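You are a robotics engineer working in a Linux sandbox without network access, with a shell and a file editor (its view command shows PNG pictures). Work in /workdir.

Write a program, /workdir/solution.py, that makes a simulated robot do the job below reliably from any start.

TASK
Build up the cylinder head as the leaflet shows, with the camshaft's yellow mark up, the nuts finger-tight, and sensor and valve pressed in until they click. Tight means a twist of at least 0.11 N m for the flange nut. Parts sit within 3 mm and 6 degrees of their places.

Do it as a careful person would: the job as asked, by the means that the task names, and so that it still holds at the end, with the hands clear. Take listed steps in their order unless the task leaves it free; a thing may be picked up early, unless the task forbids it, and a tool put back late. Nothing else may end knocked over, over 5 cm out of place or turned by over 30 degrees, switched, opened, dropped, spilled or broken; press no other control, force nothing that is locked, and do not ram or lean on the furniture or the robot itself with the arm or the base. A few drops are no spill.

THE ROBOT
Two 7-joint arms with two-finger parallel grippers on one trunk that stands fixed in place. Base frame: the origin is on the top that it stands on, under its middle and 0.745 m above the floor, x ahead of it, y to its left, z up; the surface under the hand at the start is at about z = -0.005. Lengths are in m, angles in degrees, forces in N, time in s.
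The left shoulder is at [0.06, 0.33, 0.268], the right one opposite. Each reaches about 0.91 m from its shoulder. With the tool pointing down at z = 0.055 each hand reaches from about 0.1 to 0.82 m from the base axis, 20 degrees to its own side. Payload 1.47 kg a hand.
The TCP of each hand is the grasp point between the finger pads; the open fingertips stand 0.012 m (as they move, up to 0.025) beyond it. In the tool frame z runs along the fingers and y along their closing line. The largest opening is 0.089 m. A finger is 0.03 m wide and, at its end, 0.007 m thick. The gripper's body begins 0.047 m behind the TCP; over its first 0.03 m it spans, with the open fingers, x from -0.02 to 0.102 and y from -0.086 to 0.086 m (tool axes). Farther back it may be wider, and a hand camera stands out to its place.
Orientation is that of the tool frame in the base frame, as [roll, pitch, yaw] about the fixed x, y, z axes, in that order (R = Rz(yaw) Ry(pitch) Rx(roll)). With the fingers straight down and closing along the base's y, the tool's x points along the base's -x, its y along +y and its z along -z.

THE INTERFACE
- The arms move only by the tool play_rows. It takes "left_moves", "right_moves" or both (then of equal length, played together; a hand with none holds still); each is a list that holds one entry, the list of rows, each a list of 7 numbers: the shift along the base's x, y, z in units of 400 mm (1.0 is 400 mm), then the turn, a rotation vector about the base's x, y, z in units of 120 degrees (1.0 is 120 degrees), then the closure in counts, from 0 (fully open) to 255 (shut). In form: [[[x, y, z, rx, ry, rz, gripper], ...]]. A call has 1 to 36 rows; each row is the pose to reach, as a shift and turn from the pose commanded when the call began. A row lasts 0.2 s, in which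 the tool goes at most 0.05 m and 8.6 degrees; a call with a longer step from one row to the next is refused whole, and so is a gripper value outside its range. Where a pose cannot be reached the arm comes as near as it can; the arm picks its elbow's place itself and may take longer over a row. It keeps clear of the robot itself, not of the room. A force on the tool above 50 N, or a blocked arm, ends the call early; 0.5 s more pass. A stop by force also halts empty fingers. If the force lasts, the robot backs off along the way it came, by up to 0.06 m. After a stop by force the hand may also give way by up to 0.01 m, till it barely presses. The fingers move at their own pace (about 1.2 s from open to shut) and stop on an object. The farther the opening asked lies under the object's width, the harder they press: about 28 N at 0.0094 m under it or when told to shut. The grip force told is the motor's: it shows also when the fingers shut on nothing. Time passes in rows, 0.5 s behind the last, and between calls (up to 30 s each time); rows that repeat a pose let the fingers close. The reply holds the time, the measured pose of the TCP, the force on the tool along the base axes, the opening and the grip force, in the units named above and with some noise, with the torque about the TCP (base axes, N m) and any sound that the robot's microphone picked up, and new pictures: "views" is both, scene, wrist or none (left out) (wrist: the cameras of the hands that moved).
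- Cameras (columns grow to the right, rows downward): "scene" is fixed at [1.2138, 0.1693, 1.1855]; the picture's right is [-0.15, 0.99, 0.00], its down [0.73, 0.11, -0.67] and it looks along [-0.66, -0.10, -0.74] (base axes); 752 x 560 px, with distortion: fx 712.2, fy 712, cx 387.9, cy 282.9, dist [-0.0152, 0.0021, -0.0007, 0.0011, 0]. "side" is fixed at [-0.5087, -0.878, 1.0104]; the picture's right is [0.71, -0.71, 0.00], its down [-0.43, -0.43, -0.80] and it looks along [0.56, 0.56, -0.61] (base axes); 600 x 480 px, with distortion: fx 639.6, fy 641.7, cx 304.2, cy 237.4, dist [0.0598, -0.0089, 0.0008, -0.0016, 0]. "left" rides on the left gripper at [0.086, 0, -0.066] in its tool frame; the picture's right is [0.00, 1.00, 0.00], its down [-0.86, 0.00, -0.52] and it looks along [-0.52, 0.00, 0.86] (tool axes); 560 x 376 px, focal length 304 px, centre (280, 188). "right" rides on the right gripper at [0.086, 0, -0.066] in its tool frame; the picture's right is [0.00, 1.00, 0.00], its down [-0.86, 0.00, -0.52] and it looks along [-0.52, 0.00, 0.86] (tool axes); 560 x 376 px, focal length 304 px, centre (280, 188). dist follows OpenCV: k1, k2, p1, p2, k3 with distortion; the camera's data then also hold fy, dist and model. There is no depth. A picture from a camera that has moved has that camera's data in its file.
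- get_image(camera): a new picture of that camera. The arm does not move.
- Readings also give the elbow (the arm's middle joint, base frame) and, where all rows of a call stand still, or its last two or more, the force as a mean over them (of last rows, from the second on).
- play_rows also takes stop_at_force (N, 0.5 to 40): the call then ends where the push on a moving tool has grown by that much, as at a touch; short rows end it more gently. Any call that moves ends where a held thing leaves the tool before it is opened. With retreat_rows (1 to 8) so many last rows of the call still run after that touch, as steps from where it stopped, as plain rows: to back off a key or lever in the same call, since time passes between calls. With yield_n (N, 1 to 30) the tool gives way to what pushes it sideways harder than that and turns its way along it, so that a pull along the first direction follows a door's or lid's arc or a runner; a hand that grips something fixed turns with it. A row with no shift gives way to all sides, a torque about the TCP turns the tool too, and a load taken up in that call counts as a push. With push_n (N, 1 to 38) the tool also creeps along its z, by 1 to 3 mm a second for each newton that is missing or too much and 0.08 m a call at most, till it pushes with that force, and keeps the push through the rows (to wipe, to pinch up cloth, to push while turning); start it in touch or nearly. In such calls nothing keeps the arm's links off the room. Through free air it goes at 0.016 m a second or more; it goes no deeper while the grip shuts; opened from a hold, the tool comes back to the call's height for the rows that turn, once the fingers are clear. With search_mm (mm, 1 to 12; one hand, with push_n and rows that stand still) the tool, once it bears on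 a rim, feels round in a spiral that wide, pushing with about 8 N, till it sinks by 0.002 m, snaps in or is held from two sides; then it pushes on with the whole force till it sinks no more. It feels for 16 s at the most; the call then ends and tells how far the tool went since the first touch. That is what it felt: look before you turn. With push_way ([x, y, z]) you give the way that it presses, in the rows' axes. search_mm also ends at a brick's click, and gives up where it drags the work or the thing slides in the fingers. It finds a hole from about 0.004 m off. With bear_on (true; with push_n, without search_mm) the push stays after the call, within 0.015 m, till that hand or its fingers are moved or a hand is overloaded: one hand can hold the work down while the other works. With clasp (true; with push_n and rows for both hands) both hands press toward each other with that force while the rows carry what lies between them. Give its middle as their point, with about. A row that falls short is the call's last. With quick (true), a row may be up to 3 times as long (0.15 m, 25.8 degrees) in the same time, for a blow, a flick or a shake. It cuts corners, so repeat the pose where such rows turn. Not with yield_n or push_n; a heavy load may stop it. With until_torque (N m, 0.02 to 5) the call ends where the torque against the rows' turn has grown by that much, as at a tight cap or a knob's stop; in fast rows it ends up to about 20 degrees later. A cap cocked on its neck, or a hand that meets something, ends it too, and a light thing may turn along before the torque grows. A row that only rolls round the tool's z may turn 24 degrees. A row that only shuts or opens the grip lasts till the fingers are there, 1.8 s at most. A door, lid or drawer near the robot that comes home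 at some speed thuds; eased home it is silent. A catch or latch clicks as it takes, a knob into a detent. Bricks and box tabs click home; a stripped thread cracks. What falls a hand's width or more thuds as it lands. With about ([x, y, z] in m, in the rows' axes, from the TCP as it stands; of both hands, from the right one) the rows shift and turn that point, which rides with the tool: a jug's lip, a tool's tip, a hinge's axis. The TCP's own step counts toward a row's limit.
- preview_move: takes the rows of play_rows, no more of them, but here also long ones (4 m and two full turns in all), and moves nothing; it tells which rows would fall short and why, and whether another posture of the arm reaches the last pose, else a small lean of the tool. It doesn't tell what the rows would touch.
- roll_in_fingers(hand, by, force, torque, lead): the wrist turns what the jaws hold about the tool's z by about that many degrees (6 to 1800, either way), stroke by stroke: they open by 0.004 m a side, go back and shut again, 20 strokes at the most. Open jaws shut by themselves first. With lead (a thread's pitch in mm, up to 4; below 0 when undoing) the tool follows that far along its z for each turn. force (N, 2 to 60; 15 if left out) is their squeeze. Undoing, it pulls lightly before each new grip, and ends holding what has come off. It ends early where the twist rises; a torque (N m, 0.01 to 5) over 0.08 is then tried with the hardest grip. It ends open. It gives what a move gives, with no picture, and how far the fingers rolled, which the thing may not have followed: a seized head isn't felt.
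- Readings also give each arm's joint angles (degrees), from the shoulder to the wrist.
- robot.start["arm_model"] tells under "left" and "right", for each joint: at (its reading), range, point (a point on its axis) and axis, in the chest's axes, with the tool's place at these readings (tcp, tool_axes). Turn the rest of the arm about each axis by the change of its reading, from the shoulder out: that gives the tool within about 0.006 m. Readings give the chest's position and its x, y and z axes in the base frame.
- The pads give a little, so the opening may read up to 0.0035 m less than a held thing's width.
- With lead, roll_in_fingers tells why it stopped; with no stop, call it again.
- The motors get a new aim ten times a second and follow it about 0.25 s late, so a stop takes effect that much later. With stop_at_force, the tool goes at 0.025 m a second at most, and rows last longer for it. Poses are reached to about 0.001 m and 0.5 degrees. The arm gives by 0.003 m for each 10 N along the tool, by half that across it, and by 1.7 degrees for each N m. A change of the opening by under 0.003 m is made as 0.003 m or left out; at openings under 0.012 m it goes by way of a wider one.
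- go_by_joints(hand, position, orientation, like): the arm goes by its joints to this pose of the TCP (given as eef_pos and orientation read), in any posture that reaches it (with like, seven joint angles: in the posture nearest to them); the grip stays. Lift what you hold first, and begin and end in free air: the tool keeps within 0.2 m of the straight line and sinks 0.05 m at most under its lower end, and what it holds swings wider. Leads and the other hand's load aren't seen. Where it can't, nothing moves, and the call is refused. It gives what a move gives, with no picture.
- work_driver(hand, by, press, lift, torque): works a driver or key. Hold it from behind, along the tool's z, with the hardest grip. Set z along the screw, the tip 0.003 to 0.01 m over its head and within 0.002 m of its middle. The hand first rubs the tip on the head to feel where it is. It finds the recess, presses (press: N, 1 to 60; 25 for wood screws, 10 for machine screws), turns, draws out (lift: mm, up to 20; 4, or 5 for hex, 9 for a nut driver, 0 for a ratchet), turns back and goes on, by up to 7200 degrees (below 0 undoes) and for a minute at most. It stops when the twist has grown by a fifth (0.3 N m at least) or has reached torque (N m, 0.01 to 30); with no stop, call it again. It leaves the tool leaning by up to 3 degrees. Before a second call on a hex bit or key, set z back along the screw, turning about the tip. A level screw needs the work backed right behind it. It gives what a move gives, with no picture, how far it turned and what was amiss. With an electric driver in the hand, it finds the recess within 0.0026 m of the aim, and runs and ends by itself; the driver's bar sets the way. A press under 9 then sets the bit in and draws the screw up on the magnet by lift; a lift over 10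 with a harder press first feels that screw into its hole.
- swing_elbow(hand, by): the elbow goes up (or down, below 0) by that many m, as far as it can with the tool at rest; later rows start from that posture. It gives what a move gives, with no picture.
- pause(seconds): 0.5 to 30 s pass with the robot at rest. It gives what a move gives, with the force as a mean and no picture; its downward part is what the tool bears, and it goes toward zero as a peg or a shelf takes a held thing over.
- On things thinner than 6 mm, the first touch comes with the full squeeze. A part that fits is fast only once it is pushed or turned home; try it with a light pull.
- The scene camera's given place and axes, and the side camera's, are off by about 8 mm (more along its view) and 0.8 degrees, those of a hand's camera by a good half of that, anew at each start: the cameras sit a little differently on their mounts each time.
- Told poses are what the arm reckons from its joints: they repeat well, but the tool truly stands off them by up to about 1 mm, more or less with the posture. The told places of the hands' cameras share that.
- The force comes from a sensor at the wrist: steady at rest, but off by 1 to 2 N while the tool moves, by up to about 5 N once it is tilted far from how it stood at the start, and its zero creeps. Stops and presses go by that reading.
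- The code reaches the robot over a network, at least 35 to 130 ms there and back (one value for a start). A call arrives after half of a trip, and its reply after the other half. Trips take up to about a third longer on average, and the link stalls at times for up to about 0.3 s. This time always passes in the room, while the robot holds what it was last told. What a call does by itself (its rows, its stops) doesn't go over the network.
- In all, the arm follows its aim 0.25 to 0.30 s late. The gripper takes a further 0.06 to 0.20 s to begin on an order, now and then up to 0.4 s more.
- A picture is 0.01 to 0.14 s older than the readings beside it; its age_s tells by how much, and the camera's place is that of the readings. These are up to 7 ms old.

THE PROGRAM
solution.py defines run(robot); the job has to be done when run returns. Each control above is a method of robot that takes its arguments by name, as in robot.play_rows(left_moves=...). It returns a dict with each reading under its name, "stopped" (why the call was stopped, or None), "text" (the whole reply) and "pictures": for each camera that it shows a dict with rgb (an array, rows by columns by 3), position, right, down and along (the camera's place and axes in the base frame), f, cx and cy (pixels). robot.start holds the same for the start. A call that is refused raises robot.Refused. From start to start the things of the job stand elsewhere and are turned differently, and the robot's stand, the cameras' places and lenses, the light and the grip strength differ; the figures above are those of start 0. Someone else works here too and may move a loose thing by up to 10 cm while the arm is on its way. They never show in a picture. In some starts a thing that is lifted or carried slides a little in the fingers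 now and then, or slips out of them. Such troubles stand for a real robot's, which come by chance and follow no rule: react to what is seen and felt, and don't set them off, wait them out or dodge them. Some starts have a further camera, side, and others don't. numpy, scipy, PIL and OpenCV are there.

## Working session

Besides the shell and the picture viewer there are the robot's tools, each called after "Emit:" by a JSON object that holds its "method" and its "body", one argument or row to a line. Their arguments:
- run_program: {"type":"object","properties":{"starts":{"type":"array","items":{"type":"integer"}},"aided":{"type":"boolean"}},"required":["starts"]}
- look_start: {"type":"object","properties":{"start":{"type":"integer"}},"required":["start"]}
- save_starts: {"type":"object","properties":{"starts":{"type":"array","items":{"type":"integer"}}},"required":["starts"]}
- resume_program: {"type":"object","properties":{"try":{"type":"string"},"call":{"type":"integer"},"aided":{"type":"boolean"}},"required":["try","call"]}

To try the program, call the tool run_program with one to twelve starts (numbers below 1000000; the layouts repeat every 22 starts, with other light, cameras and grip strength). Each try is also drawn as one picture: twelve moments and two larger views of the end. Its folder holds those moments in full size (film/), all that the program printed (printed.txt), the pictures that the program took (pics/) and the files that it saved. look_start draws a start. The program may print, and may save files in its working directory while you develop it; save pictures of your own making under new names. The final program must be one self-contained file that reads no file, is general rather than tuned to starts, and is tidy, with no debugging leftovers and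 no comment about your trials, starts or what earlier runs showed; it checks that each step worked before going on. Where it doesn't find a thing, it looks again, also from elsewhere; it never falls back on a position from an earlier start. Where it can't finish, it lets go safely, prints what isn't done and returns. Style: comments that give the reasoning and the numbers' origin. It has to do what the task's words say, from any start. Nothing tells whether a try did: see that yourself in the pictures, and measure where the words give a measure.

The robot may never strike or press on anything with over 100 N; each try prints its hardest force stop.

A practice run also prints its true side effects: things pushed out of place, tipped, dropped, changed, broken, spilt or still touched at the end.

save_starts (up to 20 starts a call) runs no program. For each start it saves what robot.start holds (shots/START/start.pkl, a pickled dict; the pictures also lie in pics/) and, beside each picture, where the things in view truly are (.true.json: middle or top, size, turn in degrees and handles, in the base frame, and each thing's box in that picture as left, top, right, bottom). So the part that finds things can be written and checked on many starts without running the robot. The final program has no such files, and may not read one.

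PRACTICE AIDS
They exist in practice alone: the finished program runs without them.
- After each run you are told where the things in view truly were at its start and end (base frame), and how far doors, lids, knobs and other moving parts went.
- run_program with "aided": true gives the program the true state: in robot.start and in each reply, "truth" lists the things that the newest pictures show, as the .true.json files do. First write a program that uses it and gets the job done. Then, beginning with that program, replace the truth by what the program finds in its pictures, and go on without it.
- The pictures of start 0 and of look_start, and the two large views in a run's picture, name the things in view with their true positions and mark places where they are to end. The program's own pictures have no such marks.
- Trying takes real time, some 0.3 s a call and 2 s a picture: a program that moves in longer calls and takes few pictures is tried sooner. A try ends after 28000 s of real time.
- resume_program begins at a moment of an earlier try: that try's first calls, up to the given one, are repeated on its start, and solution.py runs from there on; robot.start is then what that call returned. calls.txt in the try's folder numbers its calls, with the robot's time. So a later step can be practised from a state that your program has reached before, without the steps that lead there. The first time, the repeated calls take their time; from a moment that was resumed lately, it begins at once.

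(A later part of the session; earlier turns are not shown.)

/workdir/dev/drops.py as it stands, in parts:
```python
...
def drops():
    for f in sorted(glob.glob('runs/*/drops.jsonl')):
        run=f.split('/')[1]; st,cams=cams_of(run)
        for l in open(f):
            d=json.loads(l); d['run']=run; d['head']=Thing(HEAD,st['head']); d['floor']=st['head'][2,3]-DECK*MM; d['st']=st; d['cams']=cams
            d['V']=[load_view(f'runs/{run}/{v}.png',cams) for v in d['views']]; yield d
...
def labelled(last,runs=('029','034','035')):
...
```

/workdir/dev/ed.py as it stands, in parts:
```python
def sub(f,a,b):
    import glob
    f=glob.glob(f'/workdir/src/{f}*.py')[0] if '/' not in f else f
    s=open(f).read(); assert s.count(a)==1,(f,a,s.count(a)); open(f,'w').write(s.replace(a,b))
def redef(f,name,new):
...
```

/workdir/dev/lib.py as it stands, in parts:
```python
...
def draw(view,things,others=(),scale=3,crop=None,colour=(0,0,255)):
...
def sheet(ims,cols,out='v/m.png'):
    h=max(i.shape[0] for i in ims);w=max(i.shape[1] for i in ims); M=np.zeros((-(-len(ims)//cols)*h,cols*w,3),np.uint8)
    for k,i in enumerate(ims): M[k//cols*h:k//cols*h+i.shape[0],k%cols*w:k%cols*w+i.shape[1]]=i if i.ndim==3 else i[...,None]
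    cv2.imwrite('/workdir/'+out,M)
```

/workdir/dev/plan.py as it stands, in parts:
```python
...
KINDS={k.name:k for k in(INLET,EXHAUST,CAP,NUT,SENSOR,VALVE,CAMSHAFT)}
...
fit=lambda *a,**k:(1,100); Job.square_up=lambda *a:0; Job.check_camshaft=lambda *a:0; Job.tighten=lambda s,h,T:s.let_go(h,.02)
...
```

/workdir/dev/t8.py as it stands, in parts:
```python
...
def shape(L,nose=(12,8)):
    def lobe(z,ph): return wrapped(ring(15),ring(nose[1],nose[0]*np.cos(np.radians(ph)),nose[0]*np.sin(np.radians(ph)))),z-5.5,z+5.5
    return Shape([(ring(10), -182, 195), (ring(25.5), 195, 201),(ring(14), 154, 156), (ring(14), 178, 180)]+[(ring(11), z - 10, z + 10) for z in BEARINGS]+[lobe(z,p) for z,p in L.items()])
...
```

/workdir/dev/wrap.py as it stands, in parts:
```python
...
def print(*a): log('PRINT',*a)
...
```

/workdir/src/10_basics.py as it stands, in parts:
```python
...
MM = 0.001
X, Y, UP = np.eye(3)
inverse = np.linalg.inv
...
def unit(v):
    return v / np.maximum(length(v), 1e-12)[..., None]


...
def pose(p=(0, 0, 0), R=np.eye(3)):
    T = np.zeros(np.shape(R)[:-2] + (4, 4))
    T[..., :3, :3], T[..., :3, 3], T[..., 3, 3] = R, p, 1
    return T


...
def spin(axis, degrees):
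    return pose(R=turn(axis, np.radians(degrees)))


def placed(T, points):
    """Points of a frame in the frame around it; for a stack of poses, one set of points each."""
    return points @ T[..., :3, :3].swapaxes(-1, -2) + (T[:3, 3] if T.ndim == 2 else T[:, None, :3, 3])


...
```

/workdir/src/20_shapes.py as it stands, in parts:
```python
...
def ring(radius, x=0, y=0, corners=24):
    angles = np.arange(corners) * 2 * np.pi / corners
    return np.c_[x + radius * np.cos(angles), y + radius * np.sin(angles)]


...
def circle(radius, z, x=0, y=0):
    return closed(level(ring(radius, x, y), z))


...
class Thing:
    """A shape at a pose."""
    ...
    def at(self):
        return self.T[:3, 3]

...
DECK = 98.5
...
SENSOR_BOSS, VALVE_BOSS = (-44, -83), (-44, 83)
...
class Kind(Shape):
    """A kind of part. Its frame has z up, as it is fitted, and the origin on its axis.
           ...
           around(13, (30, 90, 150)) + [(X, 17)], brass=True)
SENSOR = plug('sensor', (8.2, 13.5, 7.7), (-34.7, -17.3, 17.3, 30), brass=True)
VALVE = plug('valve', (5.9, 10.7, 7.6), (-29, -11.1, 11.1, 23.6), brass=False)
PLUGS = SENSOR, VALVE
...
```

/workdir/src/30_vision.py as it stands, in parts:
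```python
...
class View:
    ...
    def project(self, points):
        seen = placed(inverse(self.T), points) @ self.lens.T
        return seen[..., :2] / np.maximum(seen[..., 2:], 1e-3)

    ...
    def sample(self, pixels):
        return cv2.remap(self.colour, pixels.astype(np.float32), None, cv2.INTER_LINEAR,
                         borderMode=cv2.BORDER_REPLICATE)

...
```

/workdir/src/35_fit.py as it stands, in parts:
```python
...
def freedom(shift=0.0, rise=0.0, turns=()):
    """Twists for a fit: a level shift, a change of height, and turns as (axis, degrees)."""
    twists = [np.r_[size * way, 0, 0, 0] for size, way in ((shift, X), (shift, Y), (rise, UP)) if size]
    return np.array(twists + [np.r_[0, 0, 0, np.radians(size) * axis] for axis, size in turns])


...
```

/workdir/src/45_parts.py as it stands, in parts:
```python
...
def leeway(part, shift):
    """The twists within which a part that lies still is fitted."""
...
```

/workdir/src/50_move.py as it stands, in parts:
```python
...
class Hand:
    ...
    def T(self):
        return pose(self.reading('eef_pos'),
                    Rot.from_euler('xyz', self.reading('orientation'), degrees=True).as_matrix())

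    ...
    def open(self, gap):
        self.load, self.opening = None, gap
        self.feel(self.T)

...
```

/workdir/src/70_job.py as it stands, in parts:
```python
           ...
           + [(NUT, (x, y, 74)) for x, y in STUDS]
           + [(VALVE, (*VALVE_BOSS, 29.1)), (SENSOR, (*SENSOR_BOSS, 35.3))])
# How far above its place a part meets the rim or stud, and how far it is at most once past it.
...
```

```bash
cd /workdir; cat dev/wrap.py dev/build.sh dev/ed.py dev/drops.py dev/lib.py dev/all.sh; cat dev/x35.py
```

```text
# ---- dev wrapper
import json, pickle, time, traceback
KINDS={k.name:k for k in(INLET,EXHAUST,CAP,NUT,SENSOR,VALVE,CAMSHAFT)}
D={'n':0,'calls':0,'t':0,'job':None,'stack':[]}
def log(*a):
    with open('log.txt','a') as f: f.write(f"[{D['t']:.0f} c{D['calls']}] "+' '.join(str(x) for x in a)+'\n')
def mm(v): return (np.asarray(v)*1000).round(1).tolist()
def state(job):
    return dict(head=job.head.T,clutter=job.clutter,bench=job.bench,tall=job.tall,loose=[(p.shape.name,p.T) for p in job.loose],seats=[(p.shape.name,p.T) for p in job.seats],
      fitted=[job.seats.index(s) for s in job.fitted],cams=[h.camera.__dict__ for h in job.hands],resting=[h.resting for h in job.hands],at_work=job.at_work and job.at_work.side)
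class Spy:
    def __init__(s,r): s._r=r; s.start=r.start; s.Refused=r.Refused
    def __getattr__(s,n):
        f=getattr(s._r,n)
        def g(**k):
            try: r=f(**k)
            except s.Refused as e: log('   refused',n,str(e)[:30],'from',D.get(k.get('hand')),'to',np.round(k.get('like',0)).tolist()); raise
            D['calls']+=1; D['t']=r.get('time',D['t'])
            if n!='preview_move':
                h=k.get('hand') or ('left' if 'left_moves' in k else 'right')
                D[h]=np.round(r[h+'_joint angles']).tolist()
                if 'like' in k and abs(np.array(D[h])-k['like']).max()>15: log('   OTHER POSTURE',D[h],np.round(k['like']).tolist())
                extra={a:b for a,b in k.items() if a in('stop_at_force','push_n','search_mm','by')}
                heard=re.findall('heard:.*',r['text'])
                with open('moves.txt','a') as o: o.write(f"{D['calls']} {D['t']:.1f} {n} {h} {extra} p{mm(r[h+'_eef_pos'])} o{r[h+'_orientation']} F{r[h+'_ft_force']} M{r[h+'_torque']} g{r[h+'_finger_gap']} J{[int(x) for x in D[h]]} {r['stopped']} {heard}\n")
                if r['stopped'] or heard or n=='roll_in_fingers': log('  ',n,extra,'z',mm(r[h+'_eef_pos'][2]),'F',r[h+'_ft_force'],(r['stopped'] or ' '.join(re.findall('stopped:.*',r['text'])))[:70],*heard)
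            return r
        return g
_look=Hand.look
def look(hand):
    v=_look(hand); c=hand.reply['pictures'][hand.side]; name=f"v{D['n']:03d}"; D['n']+=1; h=hand.side; job=D['job']
    cv2.imwrite(name+'.png',c['rgb'][:,:,::-1])
    d={k:np.asarray(x).tolist() for k,x in c.items() if k!='rgb'}
    d.update({'hand':h,h+'_pos':hand.reply[h+'_eef_pos'],h+'_ori':hand.reply[h+'_orientation'],h+'_gap':hand.gap,'stack':D['stack'],'mount':hand.camera.mount.tolist(),
      'load':hand.load and (hand.load.shape.name,hand.load.T.tolist()),'fitted':len(job.fitted),'truth':hand.reply.get('truth'),'loose':[(p.shape.name,p.T.tolist()) for p in job.loose]})
    json.dump(d,open(name+'.json','w')); v.name=name
    return v
Hand.look=look
_fit=fit
def fit(thing,views,twists,others=()):
    T=thing.T; r=_fit(thing,views,twists,others)
    if 'spot_parts' not in D['stack'] and not D.get('quiet'): log('   fit',getattr(thing.shape,'name','head'),[v.name for v in views],'share %.2f px %d'%r,'moved',mm((thing.T-T)[:3,3]),'%.1f deg'%degrees_apart(T,thing.T))
    return r
_rec=recognise
def recognise(p,views,others):
    T=p.T; D['quiet']=1; r=_rec(p,views,others); D['quiet']=0
    log('   recognise',p.shape.name,views[0].name,'share %.2f'%r,'moved',mm((p.T-T)[:3,3]),'%.1f deg'%degrees_apart(T,p.T),'mark %.1f'%mark_angle(p) if p.shape is CAMSHAFT else ''); return r
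def print(*a): log('PRINT',*a)
def trace(name,describe=None,after=None):
    f=getattr(Job,name,None)
    if not f: return
    def g(job,*a,**k):
        D['job']=job; D['stack']=D['stack']+[name]
        if describe: log(name,describe(job,*a))
        try: r=f(job,*a,**k)
        except Failed as e:
            raise
        finally: D['stack']=D['stack'][:-1]
        if after: after(job,r,*a)
        return r
    setattr(Job,name,g)
def ypr(T): return f"yaw {heading(np.cross(UP,T[:3,1])):.0f} lean {np.degrees(np.arccos(min(1,-T[2,2])))*np.sign(T[2,0]+1e-6):.0f}"
def dump(job,*a): pickle.dump(state(job),open(f"state{len(job.fitted):02d}.pkl",'wb')); log('STATE',len(job.fitted),'cpu',round(time.process_time()))
trace('begin',None,dump); trace('install',lambda j,s:f'{s.shape.name} {mm(s.at)}',dump)
trace('survey',lambda j:''); trace('search',lambda j,p:mm(p)); trace('spot_parts',None,lambda j,r,*a:log('missing',{k.name:v for k,v in j.missing().items()},'odd',[(p.shape.name,mm(p.at),round(p.T[2,2],1)) for p in j.loose if not lies_right(p)]))
trace('pick',lambda j,p,h,g:f'{p.shape.name} {mm(p.at)} {h.side} {ypr(g.T)} w {mm(g.width)} open {mm(g.opening)}',lambda j,r,p,h,g:log('   gap',h.gap))
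trace('lay_down',lambda j,h,T:f'{mm(T[:3,3])} {ypr(T)}')
trace('bring',None,lambda j,T,s,h:log('   brought',ypr(T),'off',mm((h.T-T)[:3,3]),'J',h.joints.round().tolist()))
for _n in('check_load','tighten','click_home','check_camshaft','finish'): trace(_n)
def restore(robot,path):
    st=pickle.load(open('/workdir/runs/'+path,'rb')); n=int(re.search(r'start(\d+)',path)[1])
    if 'arm_model' not in robot.start:
        s0=pickle.load(open(f'/workdir/shots/{n%22}/start.pkl','rb')); robot.start={**s0,**robot.start}
    job=D['job']=Job(robot); job.head=Thing(HEAD,st['head']); job.clutter,job.bench,job.tall=st['clutter'],st['bench'],st['tall']
    job.loose=[Thing(KINDS[n],T) for n,T in st['loose']]; job.seats=[Thing(KINDS[n],T) for n,T in st['seats']]; job.fitted=[job.seats[k] for k in st['fitted']]
    for h,c,r in zip(job.hands,st['cams'],st['resting']):
        h.camera.__dict__.update(c); h.resting=r
        if h.side==st['at_work']: job.at_work=h
    job.map_room(); return job
_run=run
def watchdog():
    import os,sys,threading
    main=threading.get_ident()
    def watch():
        t0=time.time(); calls,cpu=-1,0
        while True:
            threading.Event().wait(5)
            if D['calls']!=calls: calls,cpu=D['calls'],time.process_time()
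            if time.process_time()-cpu>400 or time.time()-t0>5400:
                log('WATCHDOG',''.join(traceback.format_stack(sys._current_frames()[main])[-8:])); os._exit(3)
    threading.Thread(target=watch,daemon=True).start()
def run(robot):
    watchdog()
    try: _run(Spy(robot))
    except Exception: log(traceback.format_exc()); raise
    log('END cpu',round(time.process_time()))
#!/bin/sh
cd /workdir && cat src/[0-9]*.py dev/wrap.py $1 > solution.py && python -c "import solution" && wc -l solution.py
def sub(f,a,b):
    import glob
    f=glob.glob(f'/workdir/src/{f}*.py')[0] if '/' not in f else f
    s=open(f).read(); assert s.count(a)==1,(f,a,s.count(a)); open(f,'w').write(s.replace(a,b))
def redef(f,name,new):
    import glob,re
    f=glob.glob(f'/workdir/src/{f}*.py')[0]; L=open(f).read().split('\n')
    i=[k for k,l in enumerate(L) if re.match(rf'\s*(def|class) {name}\b',l)]; assert len(i)==1,(name,i); i=i[0]
    ind=len(L[i])-len(L[i].lstrip()); j=i+1
    while j<len(L) and (not L[j].strip() or len(L[j])-len(L[j].lstrip())>ind): j+=1
    while not L[j-1].strip(): j-=1
    if not new:
        while j<len(L) and not L[j].strip(): j+=1
    open(f,'w').write('\n'.join(L[:i]+(new.strip('\n').split('\n') if new else [])+L[j:]))
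__name__='x'; import sys; ARGS=sys.argv[1:]; sys.argv=['x','0','0']
exec(open('dev/plan.py').read()); fit=real_fit
def cams_of(run):
    st=pickle.load(open(f'runs/{run}/state00.pkl','rb')); cams={}
    for h,c in zip(('left','right'),st['cams']): cams[h]=Camera(); cams[h].__dict__.update(c)
    return st,cams
def drops():
    for f in sorted(glob.glob('runs/*/drops.jsonl')):
        run=f.split('/')[1]; st,cams=cams_of(run)
        for l in open(f):
            d=json.loads(l); d['run']=run; d['head']=Thing(HEAD,st['head']); d['floor']=st['head'][2,3]-DECK*MM; d['st']=st; d['cams']=cams
            d['V']=[load_view(f'runs/{run}/{v}.png',cams) for v in d['views']]; yield d
def search_views(d):
    n=int(d['views'][0][1:])-1; V=[]
    while n>0 and json.load(open(f"runs/{d['run']}/v{n:03d}.json"))['stack'][-1:]==['search']: V.append(load_view(f"runs/{d['run']}/v{n:03d}.png",d['cams'])); n-=1
    return V
def labelled(last,runs=('029','034','035')):
    "yields run, view, believed Thing, truth entry or None, head"
    for r in sorted(glob.glob('runs/*')):
        run=r[5:]
        if run[:3] not in runs or not glob.glob(r+'/state00.pkl'): continue
        st,cams=cams_of(run); head=Thing(HEAD,st['head'])
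        for f in sorted(glob.glob(r+'/v*.json')):
            d=json.load(open(f))
            if d['stack'][-1:]!=[last]: continue
            v=load_view(f[:-5]+'.png',cams); v.d=d
            if d['load']: p=Thing(KINDS[d['load'][0]],v.tool@np.array(d['load'][1]))
            else:
                aim=placed(v.tool,.02*UP)-HOVER*UP
                p=min((Thing(KINDS[n],np.array(T)) for n,T in d['loose']),key=lambda t:length(t.at-aim))
                if length(p.at-aim)>.03: continue
            tr=[t for t in d['truth'] or [] if t['name']==p.shape.name and math.dist(t['centre'],p.at)<.012]
            yield run,v,p,tr[0] if tr else None,head
import glob,json,pickle,sys,time
for _f in sorted(glob.glob('/workdir/src/[0-9]*.py')): exec(compile(open(_f).read(),_f,'exec'))
sys.path.insert(0,'/workdir/dev')
from truth import truth
np.set_printoptions(precision=4,suppress=True,linewidth=170)
cv2.setNumThreads(1)
def load_view(f,cams):
    c=json.load(open(f[:-4]+'.json')); c['rgb']=cv2.imread(f)[:,:,::-1]; h=c['hand']
    T=pose(c[h+'_pos'],Rot.from_euler('xyz',c[h+'_ori'],degrees=True).as_matrix())
    v=View(c,cams[h],T,c[h+'_gap']); v.rgb=c['rgb']; v.name=f; v.hand=h; v.tool=T; return v
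def load_survey(s,cams=None):
    cams=cams or {h:Camera() for h in('left','right')}
    return [load_view(f,cams) for f in sorted(glob.glob(f'/workdir/survey/{s}/v*.png'))],cams
def table_z(s): return np.mean([t['centre'][2]-.013 for t in truth(s%100) if 'tappet' in t['name']])
def draw(view,things,others=(),scale=3,crop=None,colour=(0,0,255)):
    im=cv2.resize(view.rgb[:,:,::-1],None,fx=scale,fy=scale,interpolation=cv2.INTER_CUBIC)
    for t in things:
        a,b=t.shape.edges(placed(inverse(t.T),view.eye)); a,b=placed(t.T,a),placed(t.T,b)
        n=np.maximum(1,(length(view.project(a)-view.project(b))*scale/5).clip(0,300)).astype(int)
        P=np.concatenate([np.linspace(x,y,k,endpoint=False) for x,y,k in zip(a,b,n)])
        for u in view.project(P[view.sees(P,[t,*others])]): 
            x,y=np.rint((u+.5)*scale-.5).astype(int); im[y,x]=colour
    if crop:
        u=np.rint(view.project(things[0].at)*scale).astype(int); c=crop*scale
        im=cv2.getRectSubPix(im,(2*c,2*c),(float(u[0]),float(u[1])))
    return im
def sheet(ims,cols,out='v/m.png'):
    h=max(i.shape[0] for i in ims);w=max(i.shape[1] for i in ims); M=np.zeros((-(-len(ims)//cols)*h,cols*w,3),np.uint8)
    for k,i in enumerate(ims): M[k//cols*h:k//cols*h+i.shape[0],k%cols*w:k%cols*w+i.shape[1]]=i if i.ndim==3 else i[...,None]
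    cv2.imwrite('/workdir/'+out,M)
#!/bin/sh
cd /workdir; export OMP_NUM_THREADS=1 OPENBLAS_NUM_THREADS=1
for n in ${@:-0 1 2 3 4 5 6 7 8 9 10 11 12 13 14 15 16 17 18 19 20 21}; do echo $n; done | xargs -P2 -I{} sh -c 'timeout 240 python -u dev/plan.py {} > /tmp/plan{}.txt 2>&1 || echo "  TIMEOUT/CRASH" >> /tmp/plan{}.txt'
for n in ${@:-0 1 2 3 4 5 6 7 8 9 10 11 12 13 14 15 16 17 18 19 20 21}; do grep 'layout\|FAILED\|TIMEOUT\|Error\|cpu.*{' /tmp/plan$n.txt | cut -c1-150 | tail -12; done

def _run(robot):
    job=D['job']=Job(robot); job.persist(job.begin,attempts=2)
    rng=np.random.default_rng(int(abs(job.head.at[0])*1e6)); t0=D['t']
    for kind in (NUT,CAP,EXHAUST,INLET,VALVE,SENSOR,NUT,CAP,EXHAUST,INLET,NUT):
        if D['t']-t0>800: break
        seat=next(s for s in job.seats if s.shape is kind)
        try:
            parts=[p for p in job.loose if p.shape is kind and not hasattr(p,'used')]
            way=job.way_to_fit(parts,seat)
            if not way: log('no way',kind.name); continue
            part,hand,grasp=way; job.pick(*way); job.map_room()
            spot=job.free_spots(hand,seat)[0]
            tilt=0 if kind in PLUGS else rng.uniform(25,60); roll=rng.uniform(20,45) if kind is CAP else 0
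            T=pose(spot+UP*rng.uniform(.09,.13))@pointing_down(heading(spot-hand.arm.shoulder),tilt,roll)
            hand.travel(T,job.room); at=hand.held.at
            before=[t['centre'] for t in (hand.look(),hand.reply['truth'])[1] if t['name']==kind.name]
            hand.open(.06); hand.call('pause',seconds=3)
            old=list(job.loose); job.search(at)
            new=[p for p in job.loose if p not in old]
            for p in new: p.used=1
            hand=job.at_work
            moved=[t for t in hand.reply['truth'] if t['name']==kind.name and all(math.dist(t['centre'],c)>.003 for c in before)]
            place=np.array(moved[0]['centre']) if moved else new[0].at if new else None
            log('DROP',kind.name,mm(at),'true',[(t['centre'],t['yaw'],t['tilt']) for t in moved],'found',[(mm(p.at),round(p.T[2,2],2)) for p in new])
            if place is None or place[2]<-.05: continue
            job.map_room(); y0=heading(place-hand.arm.shoulder)+rng.uniform(-20,20)
            views=job.tour(hand,[looking_at(place,.17,y0+a,0)@pose(-.015*X) for a in(-135,-45,45,135)])
            with open('drops.jsonl','a') as f: f.write(json.dumps(dict(kind=kind.name,at=at.tolist(),place=place.tolist(),true=moved,found=[p.T.tolist() for p in new],views=[v.name for v in views]))+'\n')
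        except (Failed,robot.Refused) as e:
            log('PRINT',e.args[0],mm(e.args[1]) if len(e.args)>1 else '')
            for h in job.hands:
                if h.load: h.open(.06)
            try: h=job.at_work; h.call('pause',seconds=3); h.look(); log('  truth',[(t['centre'],t['tilt']) for t in h.reply['truth'] if t['name']==kind.name])
            except Exception: pass
```

```bash
cd /workdir; cat dev/plan.py | head -150; nproc; free -g; df -h . | tail -1; ls runs | tail -30
```

```text
exec(open('dev/lib.py').read()); exec(open('dev/mock.py').read())
KINDS={k.name:k for k in(INLET,EXHAUST,CAP,NUT,SENSOR,VALVE,CAMSHAFT)}
class M2(Mock):
    width=0
    def play_rows(s,views=None,stop_at_force=None,push_n=None,search_mm=None,push_way=None,**k):
        r=Mock.play_rows(s,**k); h='left' if 'left_moves' in k else 'right'
        if r[h+'_finger_gap']<s.width: r[h+'_finger_gap']=s.width; s.held=True
        elif getattr(s,'held',0): s.width=0; s.held=False
        r['text']='heard: snap'; r['stopped']=None; return r
    def roll_in_fingers(s,hand,**k):
        s.r=dict(s.r); s.r['text']='rose to the torque'; s.r[hand+'_finger_gap']=.021; s.width=0; s.held=False; return s.r
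def restore(s):
    st=pickle.load(open(f'dev/st/{s}.pkl','rb')); job=Job(M2(s)); job.head=Thing(HEAD,st['head'])
    job.clutter,job.bench,job.tall=st['clutter'],st['bench'],st['tall']
    job.loose=[Thing(KINDS[n],T) for n,T in st['loose']]; job.seats=[Thing(KINDS[n],T) for n,T in st['seats']]
    job.map_room()
    for h in job.hands: job.park(h)
    return job
def ypr(T):
    z=T[:3,2]; return f'yaw {heading(np.cross(-UP,T[:3,1])*-1):.0f} lean {np.degrees(np.arccos(min(1,-z[2])))*np.sign(-T[2,0]+1e-6):.0f}'
real_fit=fit; Hand.look=lambda s:None
fit=lambda *a,**k:(1,100); Job.square_up=lambda *a:0; Job.check_camshaft=lambda *a:0; Job.tighten=lambda s,h,T:s.let_go(h,.02)
_pick,_lay,_bring=Job.pick,Job.lay_down,Job.bring
VERB=len(sys.argv)==2
def pick(s,part,hand,g):
    s.map_room(part); c=s.crowding(g)
    if VERB or c>60: print('  pick',part.shape.name,part.at.round(3),hand.side,ypr(g.T),'open+',round((g.opening-g.width)*1e3),'crowd',round(c))
    o=Hand.open
    def op(h,gap):
        if gap==0 and h is hand and length(h.T[:3,3]-g.T[:3,3])<.01: h.robot.width=g.width
        o(h,gap)
    Hand.open=op
    try:_pick(s,part,hand,g)
    finally: Hand.open=o
def lay(s,hand,T): print('  LAY',hand.load.shape.name,T[:3,3].round(3),ypr(T)); _lay(s,hand,T)
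def bring(s,seat,hand):
    T=_bring(s,seat,hand)
    if VERB: print('  into',ypr(T),'crowd',round(s.crowding(Option(T,hand.gap+.007))),hand.joints.round(),'cpu',round(time.process_time()))
    return T
Job.pick,Job.lay_down,Job.bring=pick,lay,bring
if __name__=='__main__':
  for s in map(int,sys.argv[1:]):
    t=time.process_time(); job=restore(s); print('layout',s)
    def nosurvey(): raise Failed('survey')
    job.survey=nosurvey
    for seat in job.seats:
        try: job.install(seat)
        except Failed as e:
            if 'boss' not in str(e): print('  FAILED',seat.shape.name,seat.at.round(3),e)
            for h in job.hands: h.open(.05)
            if seat not in job.fitted: job.fitted.append(seat)
    c=Counter(job.hands[0].robot.calls); print('  cpu',round(time.process_time()-t),dict(c),flush=True)
def load_state(path):
    st=pickle.load(open('/workdir/runs/'+path,'rb')); n=int(re.search(r'start(\d+)',path)[1])
    job=Job(M2(n%22)); job.head=Thing(HEAD,st['head']); job.clutter,job.bench,job.tall=st['clutter'],st['bench'],st['tall']
    job.loose=[Thing(KINDS[n],T) for n,T in st['loose']]; job.seats=[Thing(KINDS[n],T) for n,T in st['seats']]; job.fitted=[job.seats[k] for k in st['fitted']]
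    for h,c in zip(job.hands,st['cams']): h.camera.__dict__.update(c)
    job.map_room()
    for h in job.hands: job.park(h)
    return job
def run_views(run,last=None):
    job=load_state(run+'/state00.pkl'); cams={h.side:h.camera for h in job.hands}
    for f in sorted(glob.glob(f'/workdir/runs/{run}/v*.png')):
        d=json.load(open(f[:-4]+'.json'))
        if last is None or d['stack'][-1] in last:
            v=load_view(f,cams); v.d=d; yield job,v
2
               total        used        free      shared  buff/cache   available
Mem:               3           0           2           0           0           3
Swap:              0           0           0
/dev/vda        252G  5.8G   76G   8% /
029_start13
029_start14
029_start17
029_start18
029_start19
029_start20
029_start21
029_start4
029_start8
029_start9
030_start4
031_start4
032_start4
033_start4
034_start12
034_start14
034_start18
034_start9
035_start0
035_start1
035_start10
035_start11
035_start13
035_start17
035_start2
035_start20
035_start3
035_start4
035_start7
035_start8
```

```bash
cd /workdir; cat > /tmp/a.py <<'E'
exec(open('dev/drops.py').read())
ims=[]
for run,v,p,tr,head in labelled('pick'):
    if p.shape in PLUGS:
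        s=fit(p,[v],leeway(p,.005),[head])
        print(run,v.name[-8:],p.shape.name,np.round(s,2),p.T[2,2].round(2))
        if p.shape is SENSOR and len(ims)<6: ims.append(draw(v,[p],[head],scale=3,crop=75))
sheet(ims,3)
E
timeout 300 python /tmp/a.py
```

```text
034_start12 v130.png valve [  0.32 367.52] 0.0
034_start12 v167.png valve [  0.3  309.31] 0.0
034_start12 v268.png valve [  0.31 312.82] 0.0
034_start12 v269.png valve [  0.26 350.8 ] -0.0
034_start12 v274.png valve [  0.65 388.47] 0.41
034_start12 v276.png valve [  0.18 325.46] 0.45
034_start12 v281.png valve [  0.63 314.77] 0.0
034_start12 v284.png sensor [  0.51 355.01] 0.0
034_start14 v102.png valve [  0.75 289.37] 0.0
034_start14 v105.png sensor [  0.51 433.25] 0.0
034_start14 v107.png sensor [  0.58 344.49] 0.0
035_start0 v055.png sensor [  0.45 344.43] 0.0
035_start1 v052.png valve [  0.64 307.83] 0.0
035_start1 v063.png sensor [  0.53 345.46] 0.0
035_start10 v050.png sensor [  0.53 351.12] 0.0
035_start11 v060.png valve [  0.65 291.12] 0.0
035_start13 v050.png sensor [  0.46 348.48] 0.0
035_start2 v059.png sensor [  0.57 345.59] 0.0
035_start20 v059.png valve [  0.76 286.68] 0.0
035_start4 v060.png valve [  0.67 286.29] 0.0
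035_start7 v052.png valve [  0.61 279.32] 0.0
```

View /workdir/v/m.png

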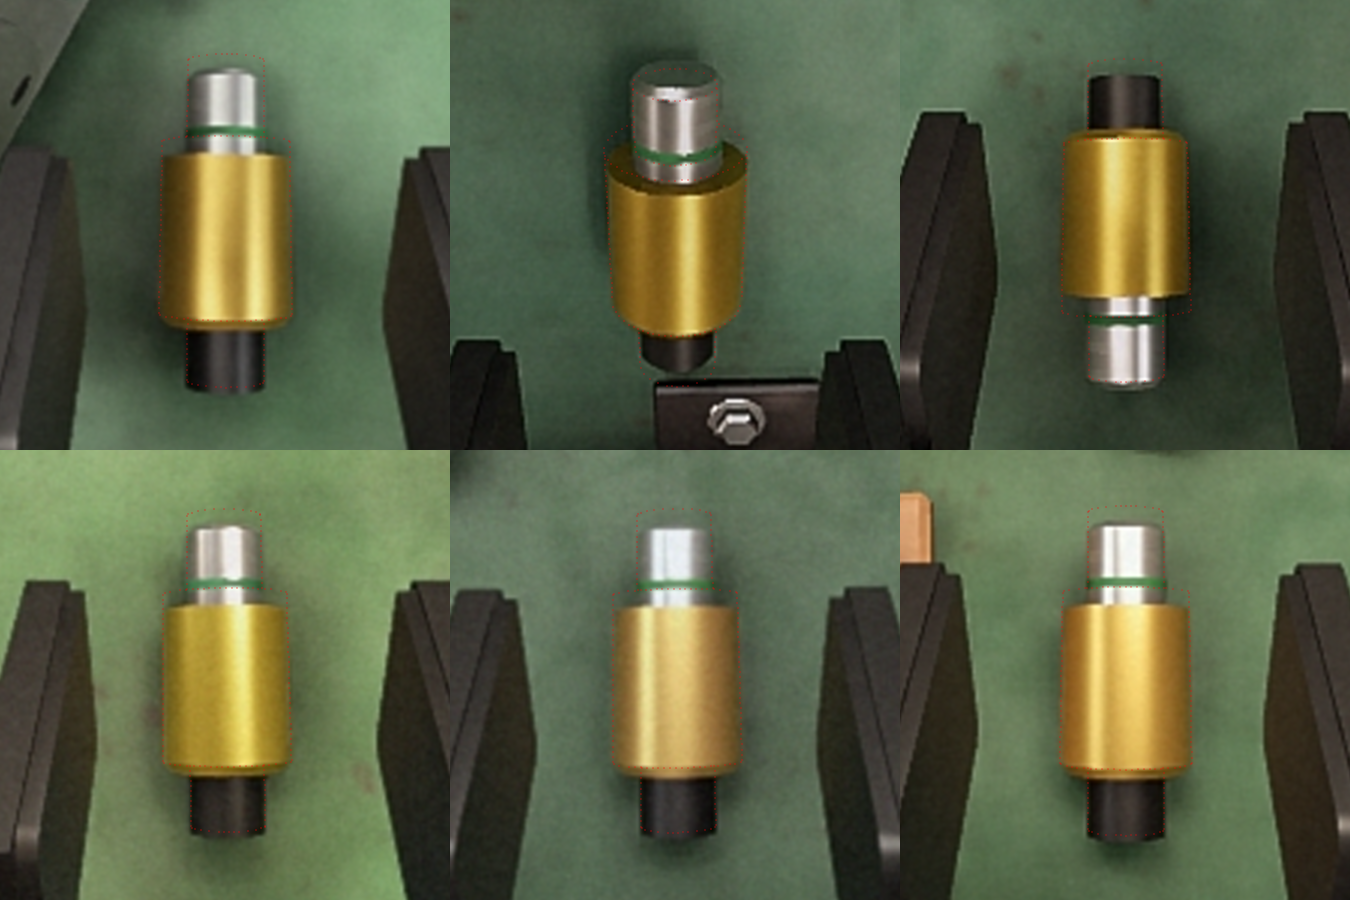

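```bash
cd /workdir; cat > /tmp/a.py <<'E'
exec(open('dev/drops.py').read())
kind=KINDS[ARGS[0]]
def mk(x):
    r0,r1,r2,sp,half,co,g0,g1,c0,c1=x
    return Kind(kind.name,[(ring(r0),-half-sp+c0,-half),(ring(r1),-half,half-c1),(ring(r2),half,half+co)],
       [circle(r0,-half-g0),circle(r0,-half-g1),circle(r0-c0,-half-sp),circle(r1-c1,half)],[(90,r1)],[(X,2*r1)],kind.brass)
def tone(p,v):
    e=placed(inverse(p.T),v.eye); a=np.arctan2(e[1],e[0])+np.radians(np.arange(-50,51,10)); out=[]
    for (o,lo,hi),zs in ((p.shape.prisms[0],p.shape.prisms[1][1]-np.arange(7,13)*MM),(p.shape.prisms[2],p.shape.prisms[2][1]+np.arange(4,11)*MM)):
        r=o[0,0]; P=np.array([[(r*np.cos(b),r*np.sin(b),z) for b in a] for z in zs]); out.append(v.sample(v.project(placed(p.T,P)))[...,0].mean())
    return out[0]-out[1]
C=[]
for run,v,p,tr,head in labelled('pick'):
    if p.shape is kind and abs(p.T[2,2])<.05:
        s=fit(p,[v],leeway(p,.005),[head])
        if s[0]>.42:
            if tone(p,v)<0: p.T=p.T@spin(Y,180)
            C.append((p,[v],head))
print(len(C))
x=np.array([8.2,13.5,7.7,17.4,16.3,12.7,4,5.7,1.2,1.3] if kind is SENSOR else [5.9,10.7,7.6,17.9,11.1,12.5,4,5.7,1.2,1.3])
def ev(x,keep=False,sh=.0012):
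    k=mk(x); tot=[]
    for p,V,head in C:
        q=Thing(k,p.T.copy()); q.T[2,3]=head.at[2]-DECK*MM+x[1]*MM; s=fit(q,V,freedom(sh,0,[(UP,2)]),[head]); tot.append(s[0])
        if keep: p.T=q.T
    return np.mean(tot)
print(ev(x,1,.005)); best=ev(x,1)
t0=time.time()
for step in(.6,.3,.3,.15):
    for i in range(10):
        for s in(1,-1):
            for _ in range(4):
                if time.time()-t0>200: break
                y=x.copy(); y[i]+=s*step; e=ev(y)
                if e>best+.0005: x,best=y,e
                else: break
    best=ev(x,1); print(step,x,best,flush=True)
k=mk(x); sheet([draw(V[0],[Thing(k,p.T)],[h],scale=4,crop=60) for p,V,h in C[:3]],3,f'v/{kind.name}.png')
E
export OMP_NUM_THREADS=1 OPENBLAS_NUM_THREADS=1; (timeout 400 python /tmp/a.py sensor > /tmp/o1 &  timeout 400 python /tmp/a.py valve > /tmp/o2; wait); cat /tmp/o1 /tmp/o2; python -c "
import cv2,numpy as np
cv2.imwrite('v/m.png',np.vstack([cv2.imread('v/sensor.png'),cv2.imread('v/valve.png')]))"
```

```text
8
0.6019589865083028
0.6 [ 8.2 13.5  7.7 18.  16.3 12.7  4.   5.7  1.2  1.3] 0.616519261732283
0.3 [ 8.2 13.2  7.7 18.  16.3 12.7  4.   5.7  1.2  1.3] 0.6336227138953816
0.3 [ 8.2 13.2  7.7 18.  16.3 12.7  4.   5.7  1.2  1.3] 0.6336227138953816
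0.15 [ 8.2  13.35  7.7  17.85 16.3  12.55  4.    5.85  1.2   1.45] 0.6526624013953035
7
0.5621150382103706
0.6 [ 5.9 10.7  7.6 17.9 11.1 11.9  3.4  6.3  1.8  1.3] 0.5987634722699016
0.3 [ 5.9 10.7  7.6 17.9 11.1 11.9  3.7  6.3  1.8  1. ] 0.6075000426663542
0.3 [ 5.9 10.7  7.6 17.9 11.1 12.2  3.4  6.   1.8  1. ] 0.612254519756957
0.15 [ 5.9  10.7   7.75 17.9  11.1  12.05  3.55  6.    1.8   1.  ] 0.6199947740016688
```

View /workdir/v/m.png

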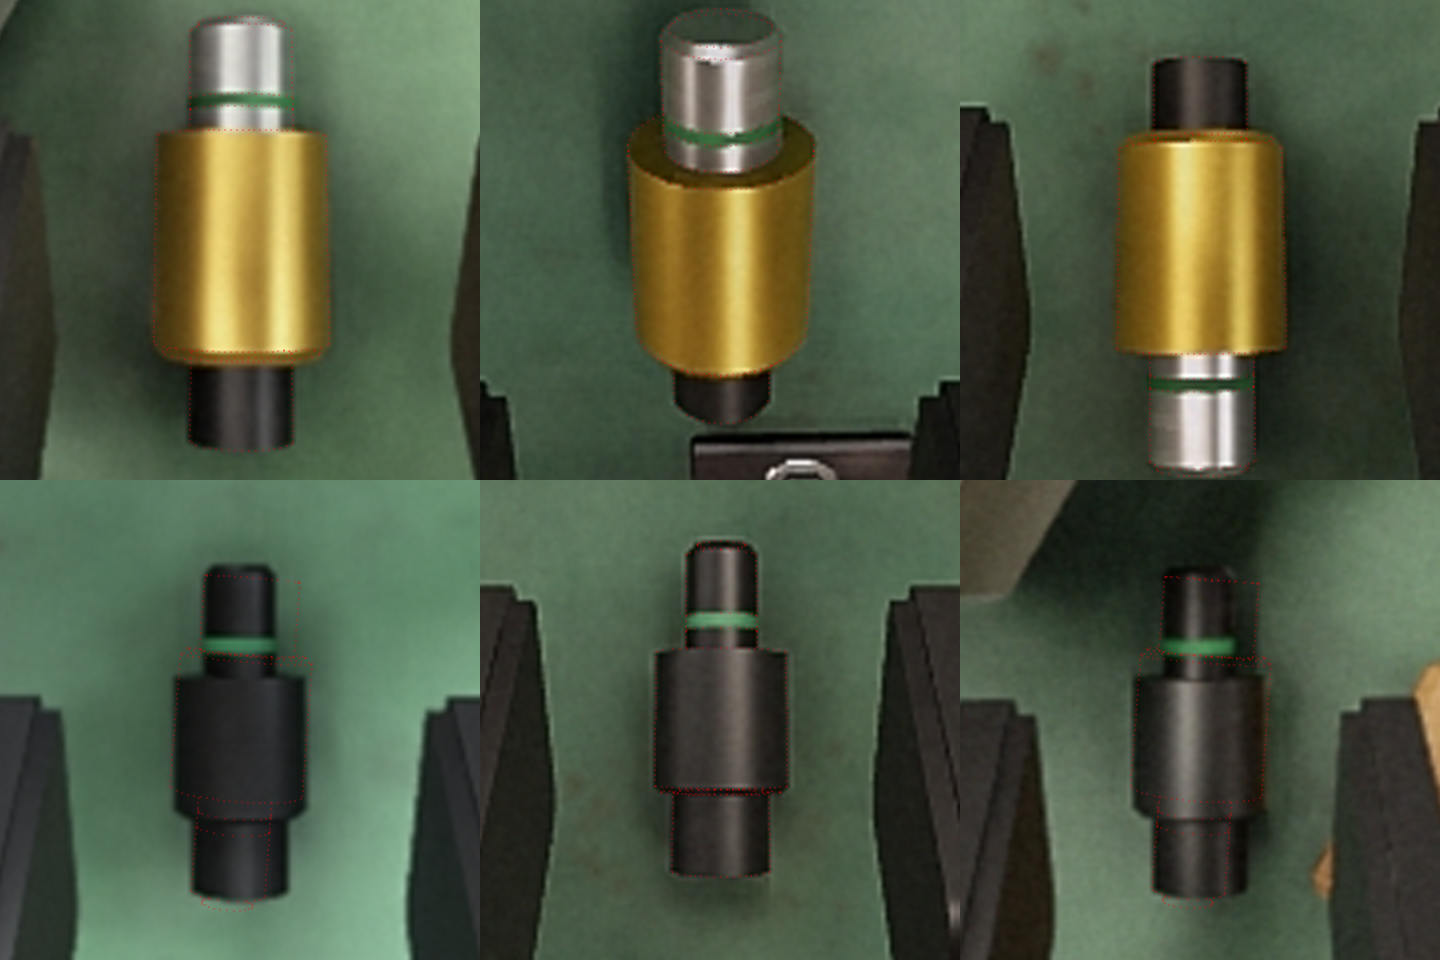

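```bash
cd /workdir; cp -r src src_bak_ctx9; cat > /tmp/e.py <<'E'
exec(open('dev/ed.py').read())
redef('20','plug','''
def plug(name, spigot, body, half, brass):
    """A spigot with a green sealing ring, a body, and a black connector on top.

    It lies level, or with one end on something.
    """
    return Kind(name, [(ring(spigot), -half - 16.7, -half), (ring(body), -half, half - 1.2),
                       (ring(7.7), half, half + 12.4)],
                [circle(spigot - 1.2, -half - 18), circle(spigot, -half - 6), circle(spigot, -half - 4),
                 circle(body - 1.2, half)],
                [(90, body), (72, body + 4), (108, body + 4)], [(X, 2 * body), (UP, 2 * half + 30.4)], brass)
''')
sub('20',"SENSOR = plug('sensor', (8.2, 13.5, 7.7), (-34.7, -17.3, 17.3, 30), brass=True)","SENSOR = plug('sensor', 8.2, 13.4, 16.3, brass=True)")
sub('20',"VALVE = plug('valve', (5.9, 10.7, 7.6), (-29, -11.1, 11.1, 23.6), brass=False)","VALVE = plug('valve', 5.9, 10.7, 11.1, brass=False)")
sub('70',"(*SENSOR_BOSS, 35.3)","(*SENSOR_BOSS, 34.3)")
E
python /tmp/e.py; cat > /tmp/a.py <<'E'
exec(open('dev/drops.py').read())
for run,v,p,tr,head in labelled('pick'):
    if p.shape in PLUGS:
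        out=[]
        for T in(pose(),spin(unit(p.T[2,:3]*[1,1,0]),180)):
            q=Thing(p.shape,p.T@T); fit(q,[v],leeway(q,.005),[head]); s=fit(q,[v],leeway(q,.003),[head]); out+=[np.round(s,2),(1000*placed(inverse(p.T),q.at)).round(1)]
        print(run,v.name[-8:],p.shape.name,*out)
E
timeout 300 python /tmp/a.py; grep -A25 'install sensor' runs/034_start12/log.txt | cut -c1-170 | head -40
```

```text
034_start12 v130.png valve [  0.33 473.9 ] [-2.  -0.   5.6] [  0.27 517.01] [ 0.9 -0.   4.5]
034_start12 v167.png valve [  0.26 446.29] [ 3.  -0.   3.3] [  0.3  432.39] [ 3.2 -0.   2.1]
034_start12 v268.png valve [  0.26 431.41] [-4.2  0.  -0.5] [  0.33 452.23] [-1.5  0.  -2.5]
034_start12 v269.png valve [  0.22 461.59] [-0.   0.  -1.1] [  0.24 479.63] [-7.  -0.  -2.7]
034_start12 v274.png valve [  0.59 492.84] [-0.8 -0.6  0.1] [  0.37 513.81] [-0.8 -0.8 -0.5]
034_start12 v276.png valve [  0.13 433.65] [0.4 3.  0.2] [  0.1  455.62] [ 0.3 -2.6 -5.6]
034_start12 v281.png valve [  0.62 431.7 ] [ 0.5  0.  -0. ] [  0.32 415.7 ] [ 0.1  0.  -4.1]
034_start12 v284.png sensor [  0.63 495.13] [-0.1  0.  -0.2] [  0.46 499.  ] [-0.2  0.  -5. ]
034_start14 v102.png valve [  0.73 436.31] [-0.1  0.  -0.3] [  0.34 423.19] [-0.3  0.  -5.6]
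034_start14 v105.png sensor [  0.56 554.08] [-0.1  0.  -1. ] [  0.74 590.1 ] [-0.1  0.  -2.1]
034_start14 v107.png sensor [  0.52 481.38] [-3.5  0.   2.3] [  0.7  481.92] [-3.6  0.  -2.9]
035_start0 v055.png sensor [  0.58 482.5 ] [ 0.7  0.  -0.1] [  0.43 480.99] [ 0.4  0.  -4.9]
035_start1 v052.png valve [  0.6 434.4] [-0.1 -0.   0.4] [  0.35 415.77] [ 0.2  0.  -3.8]
035_start1 v063.png sensor [  0.59 481.51] [-0.5  0.   0.2] [  0.51 484.98] [-0.6  0.  -4.7]
035_start10 v050.png sensor [  0.67 489.73] [ 0.1 -0.   2.1] [  0.51 493.54] [-0.2  0.  -2.6]
035_start11 v060.png valve [  0.68 440.27] [ 0.6 -0.   0.4] [  0.36 427.41] [ 0.7  0.  -4.3]
035_start13 v050.png sensor [  0.48 551.96] [-0.8  0.  -0.3] [  0.43 504.56] [-0.8  0.  -4.6]
035_start2 v059.png sensor [  0.67 481.15] [0.7 0.  0.2] [  0.47 484.76] [ 0.7  0.  -4.5]
035_start20 v059.png valve [  0.71 455.31] [ 0.8  0.  -0. ] [  0.33 439.77] [ 0.5  0.  -4.6]
035_start4 v060.png valve [  0.66 454.81] [-0.2  0.   0.5] [  0.34 434.67] [-0.2  0.  -4.3]
035_start7 v052.png valve [  0.59 439.82] [-0.3 -0.   1.2] [  0.36 445.76] [-0.6  0.  -3.2]
[3038 c1281] install sensor [339.8, -106.3, 129.1]
[3038 c1281] pick sensor [505.5, 32.5, 8.8] right yaw 114 lean 45 w 27.0 open 39.0
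[3058 c1291]    recognise sensor v284 share 0.51 moved [-1.2, 2.4, 0.0] 0.4 deg 
[3067 c1299]    fit sensor ['v285'] share 0.53 px 341 moved [0.9, -0.8, 0.1] 4.9 deg
[3067 c1299]    gap 0.0268
[3073 c1304]    fit sensor ['v286'] share 0.52 px 327 moved [1.4, -0.5, 1.9] 7.6 deg
[3080 c1309]    play_rows {'stop_at_force': 5} z 153.0 F [0.5, -1.1, -0.9] stopped in row 10 (right hand): the force on the tool changed by as mu
[3080 c1309]    brought yaw 147 lean -45 off [0.1, 0.6, 10.3] J [60.0, -10.0, 6.0, 148.0, -51.0, 62.0, -49.0]
[3103 c1331]    play_rows {'stop_at_force': 5} z 188.0 F [0.3, -1.0, -0.5] stopped in row 11 (right hand): the force on the tool changed by as mu
[3116 c1346]    play_rows {} z 182.3 F [-2.3, -3.7, 21.4]  heard: snap
[3118 c1349] STATE 20 cpu 295
[3125 c1352] PRINT The cylinder head is built up.
[3125 c1352] END cpu 295
```

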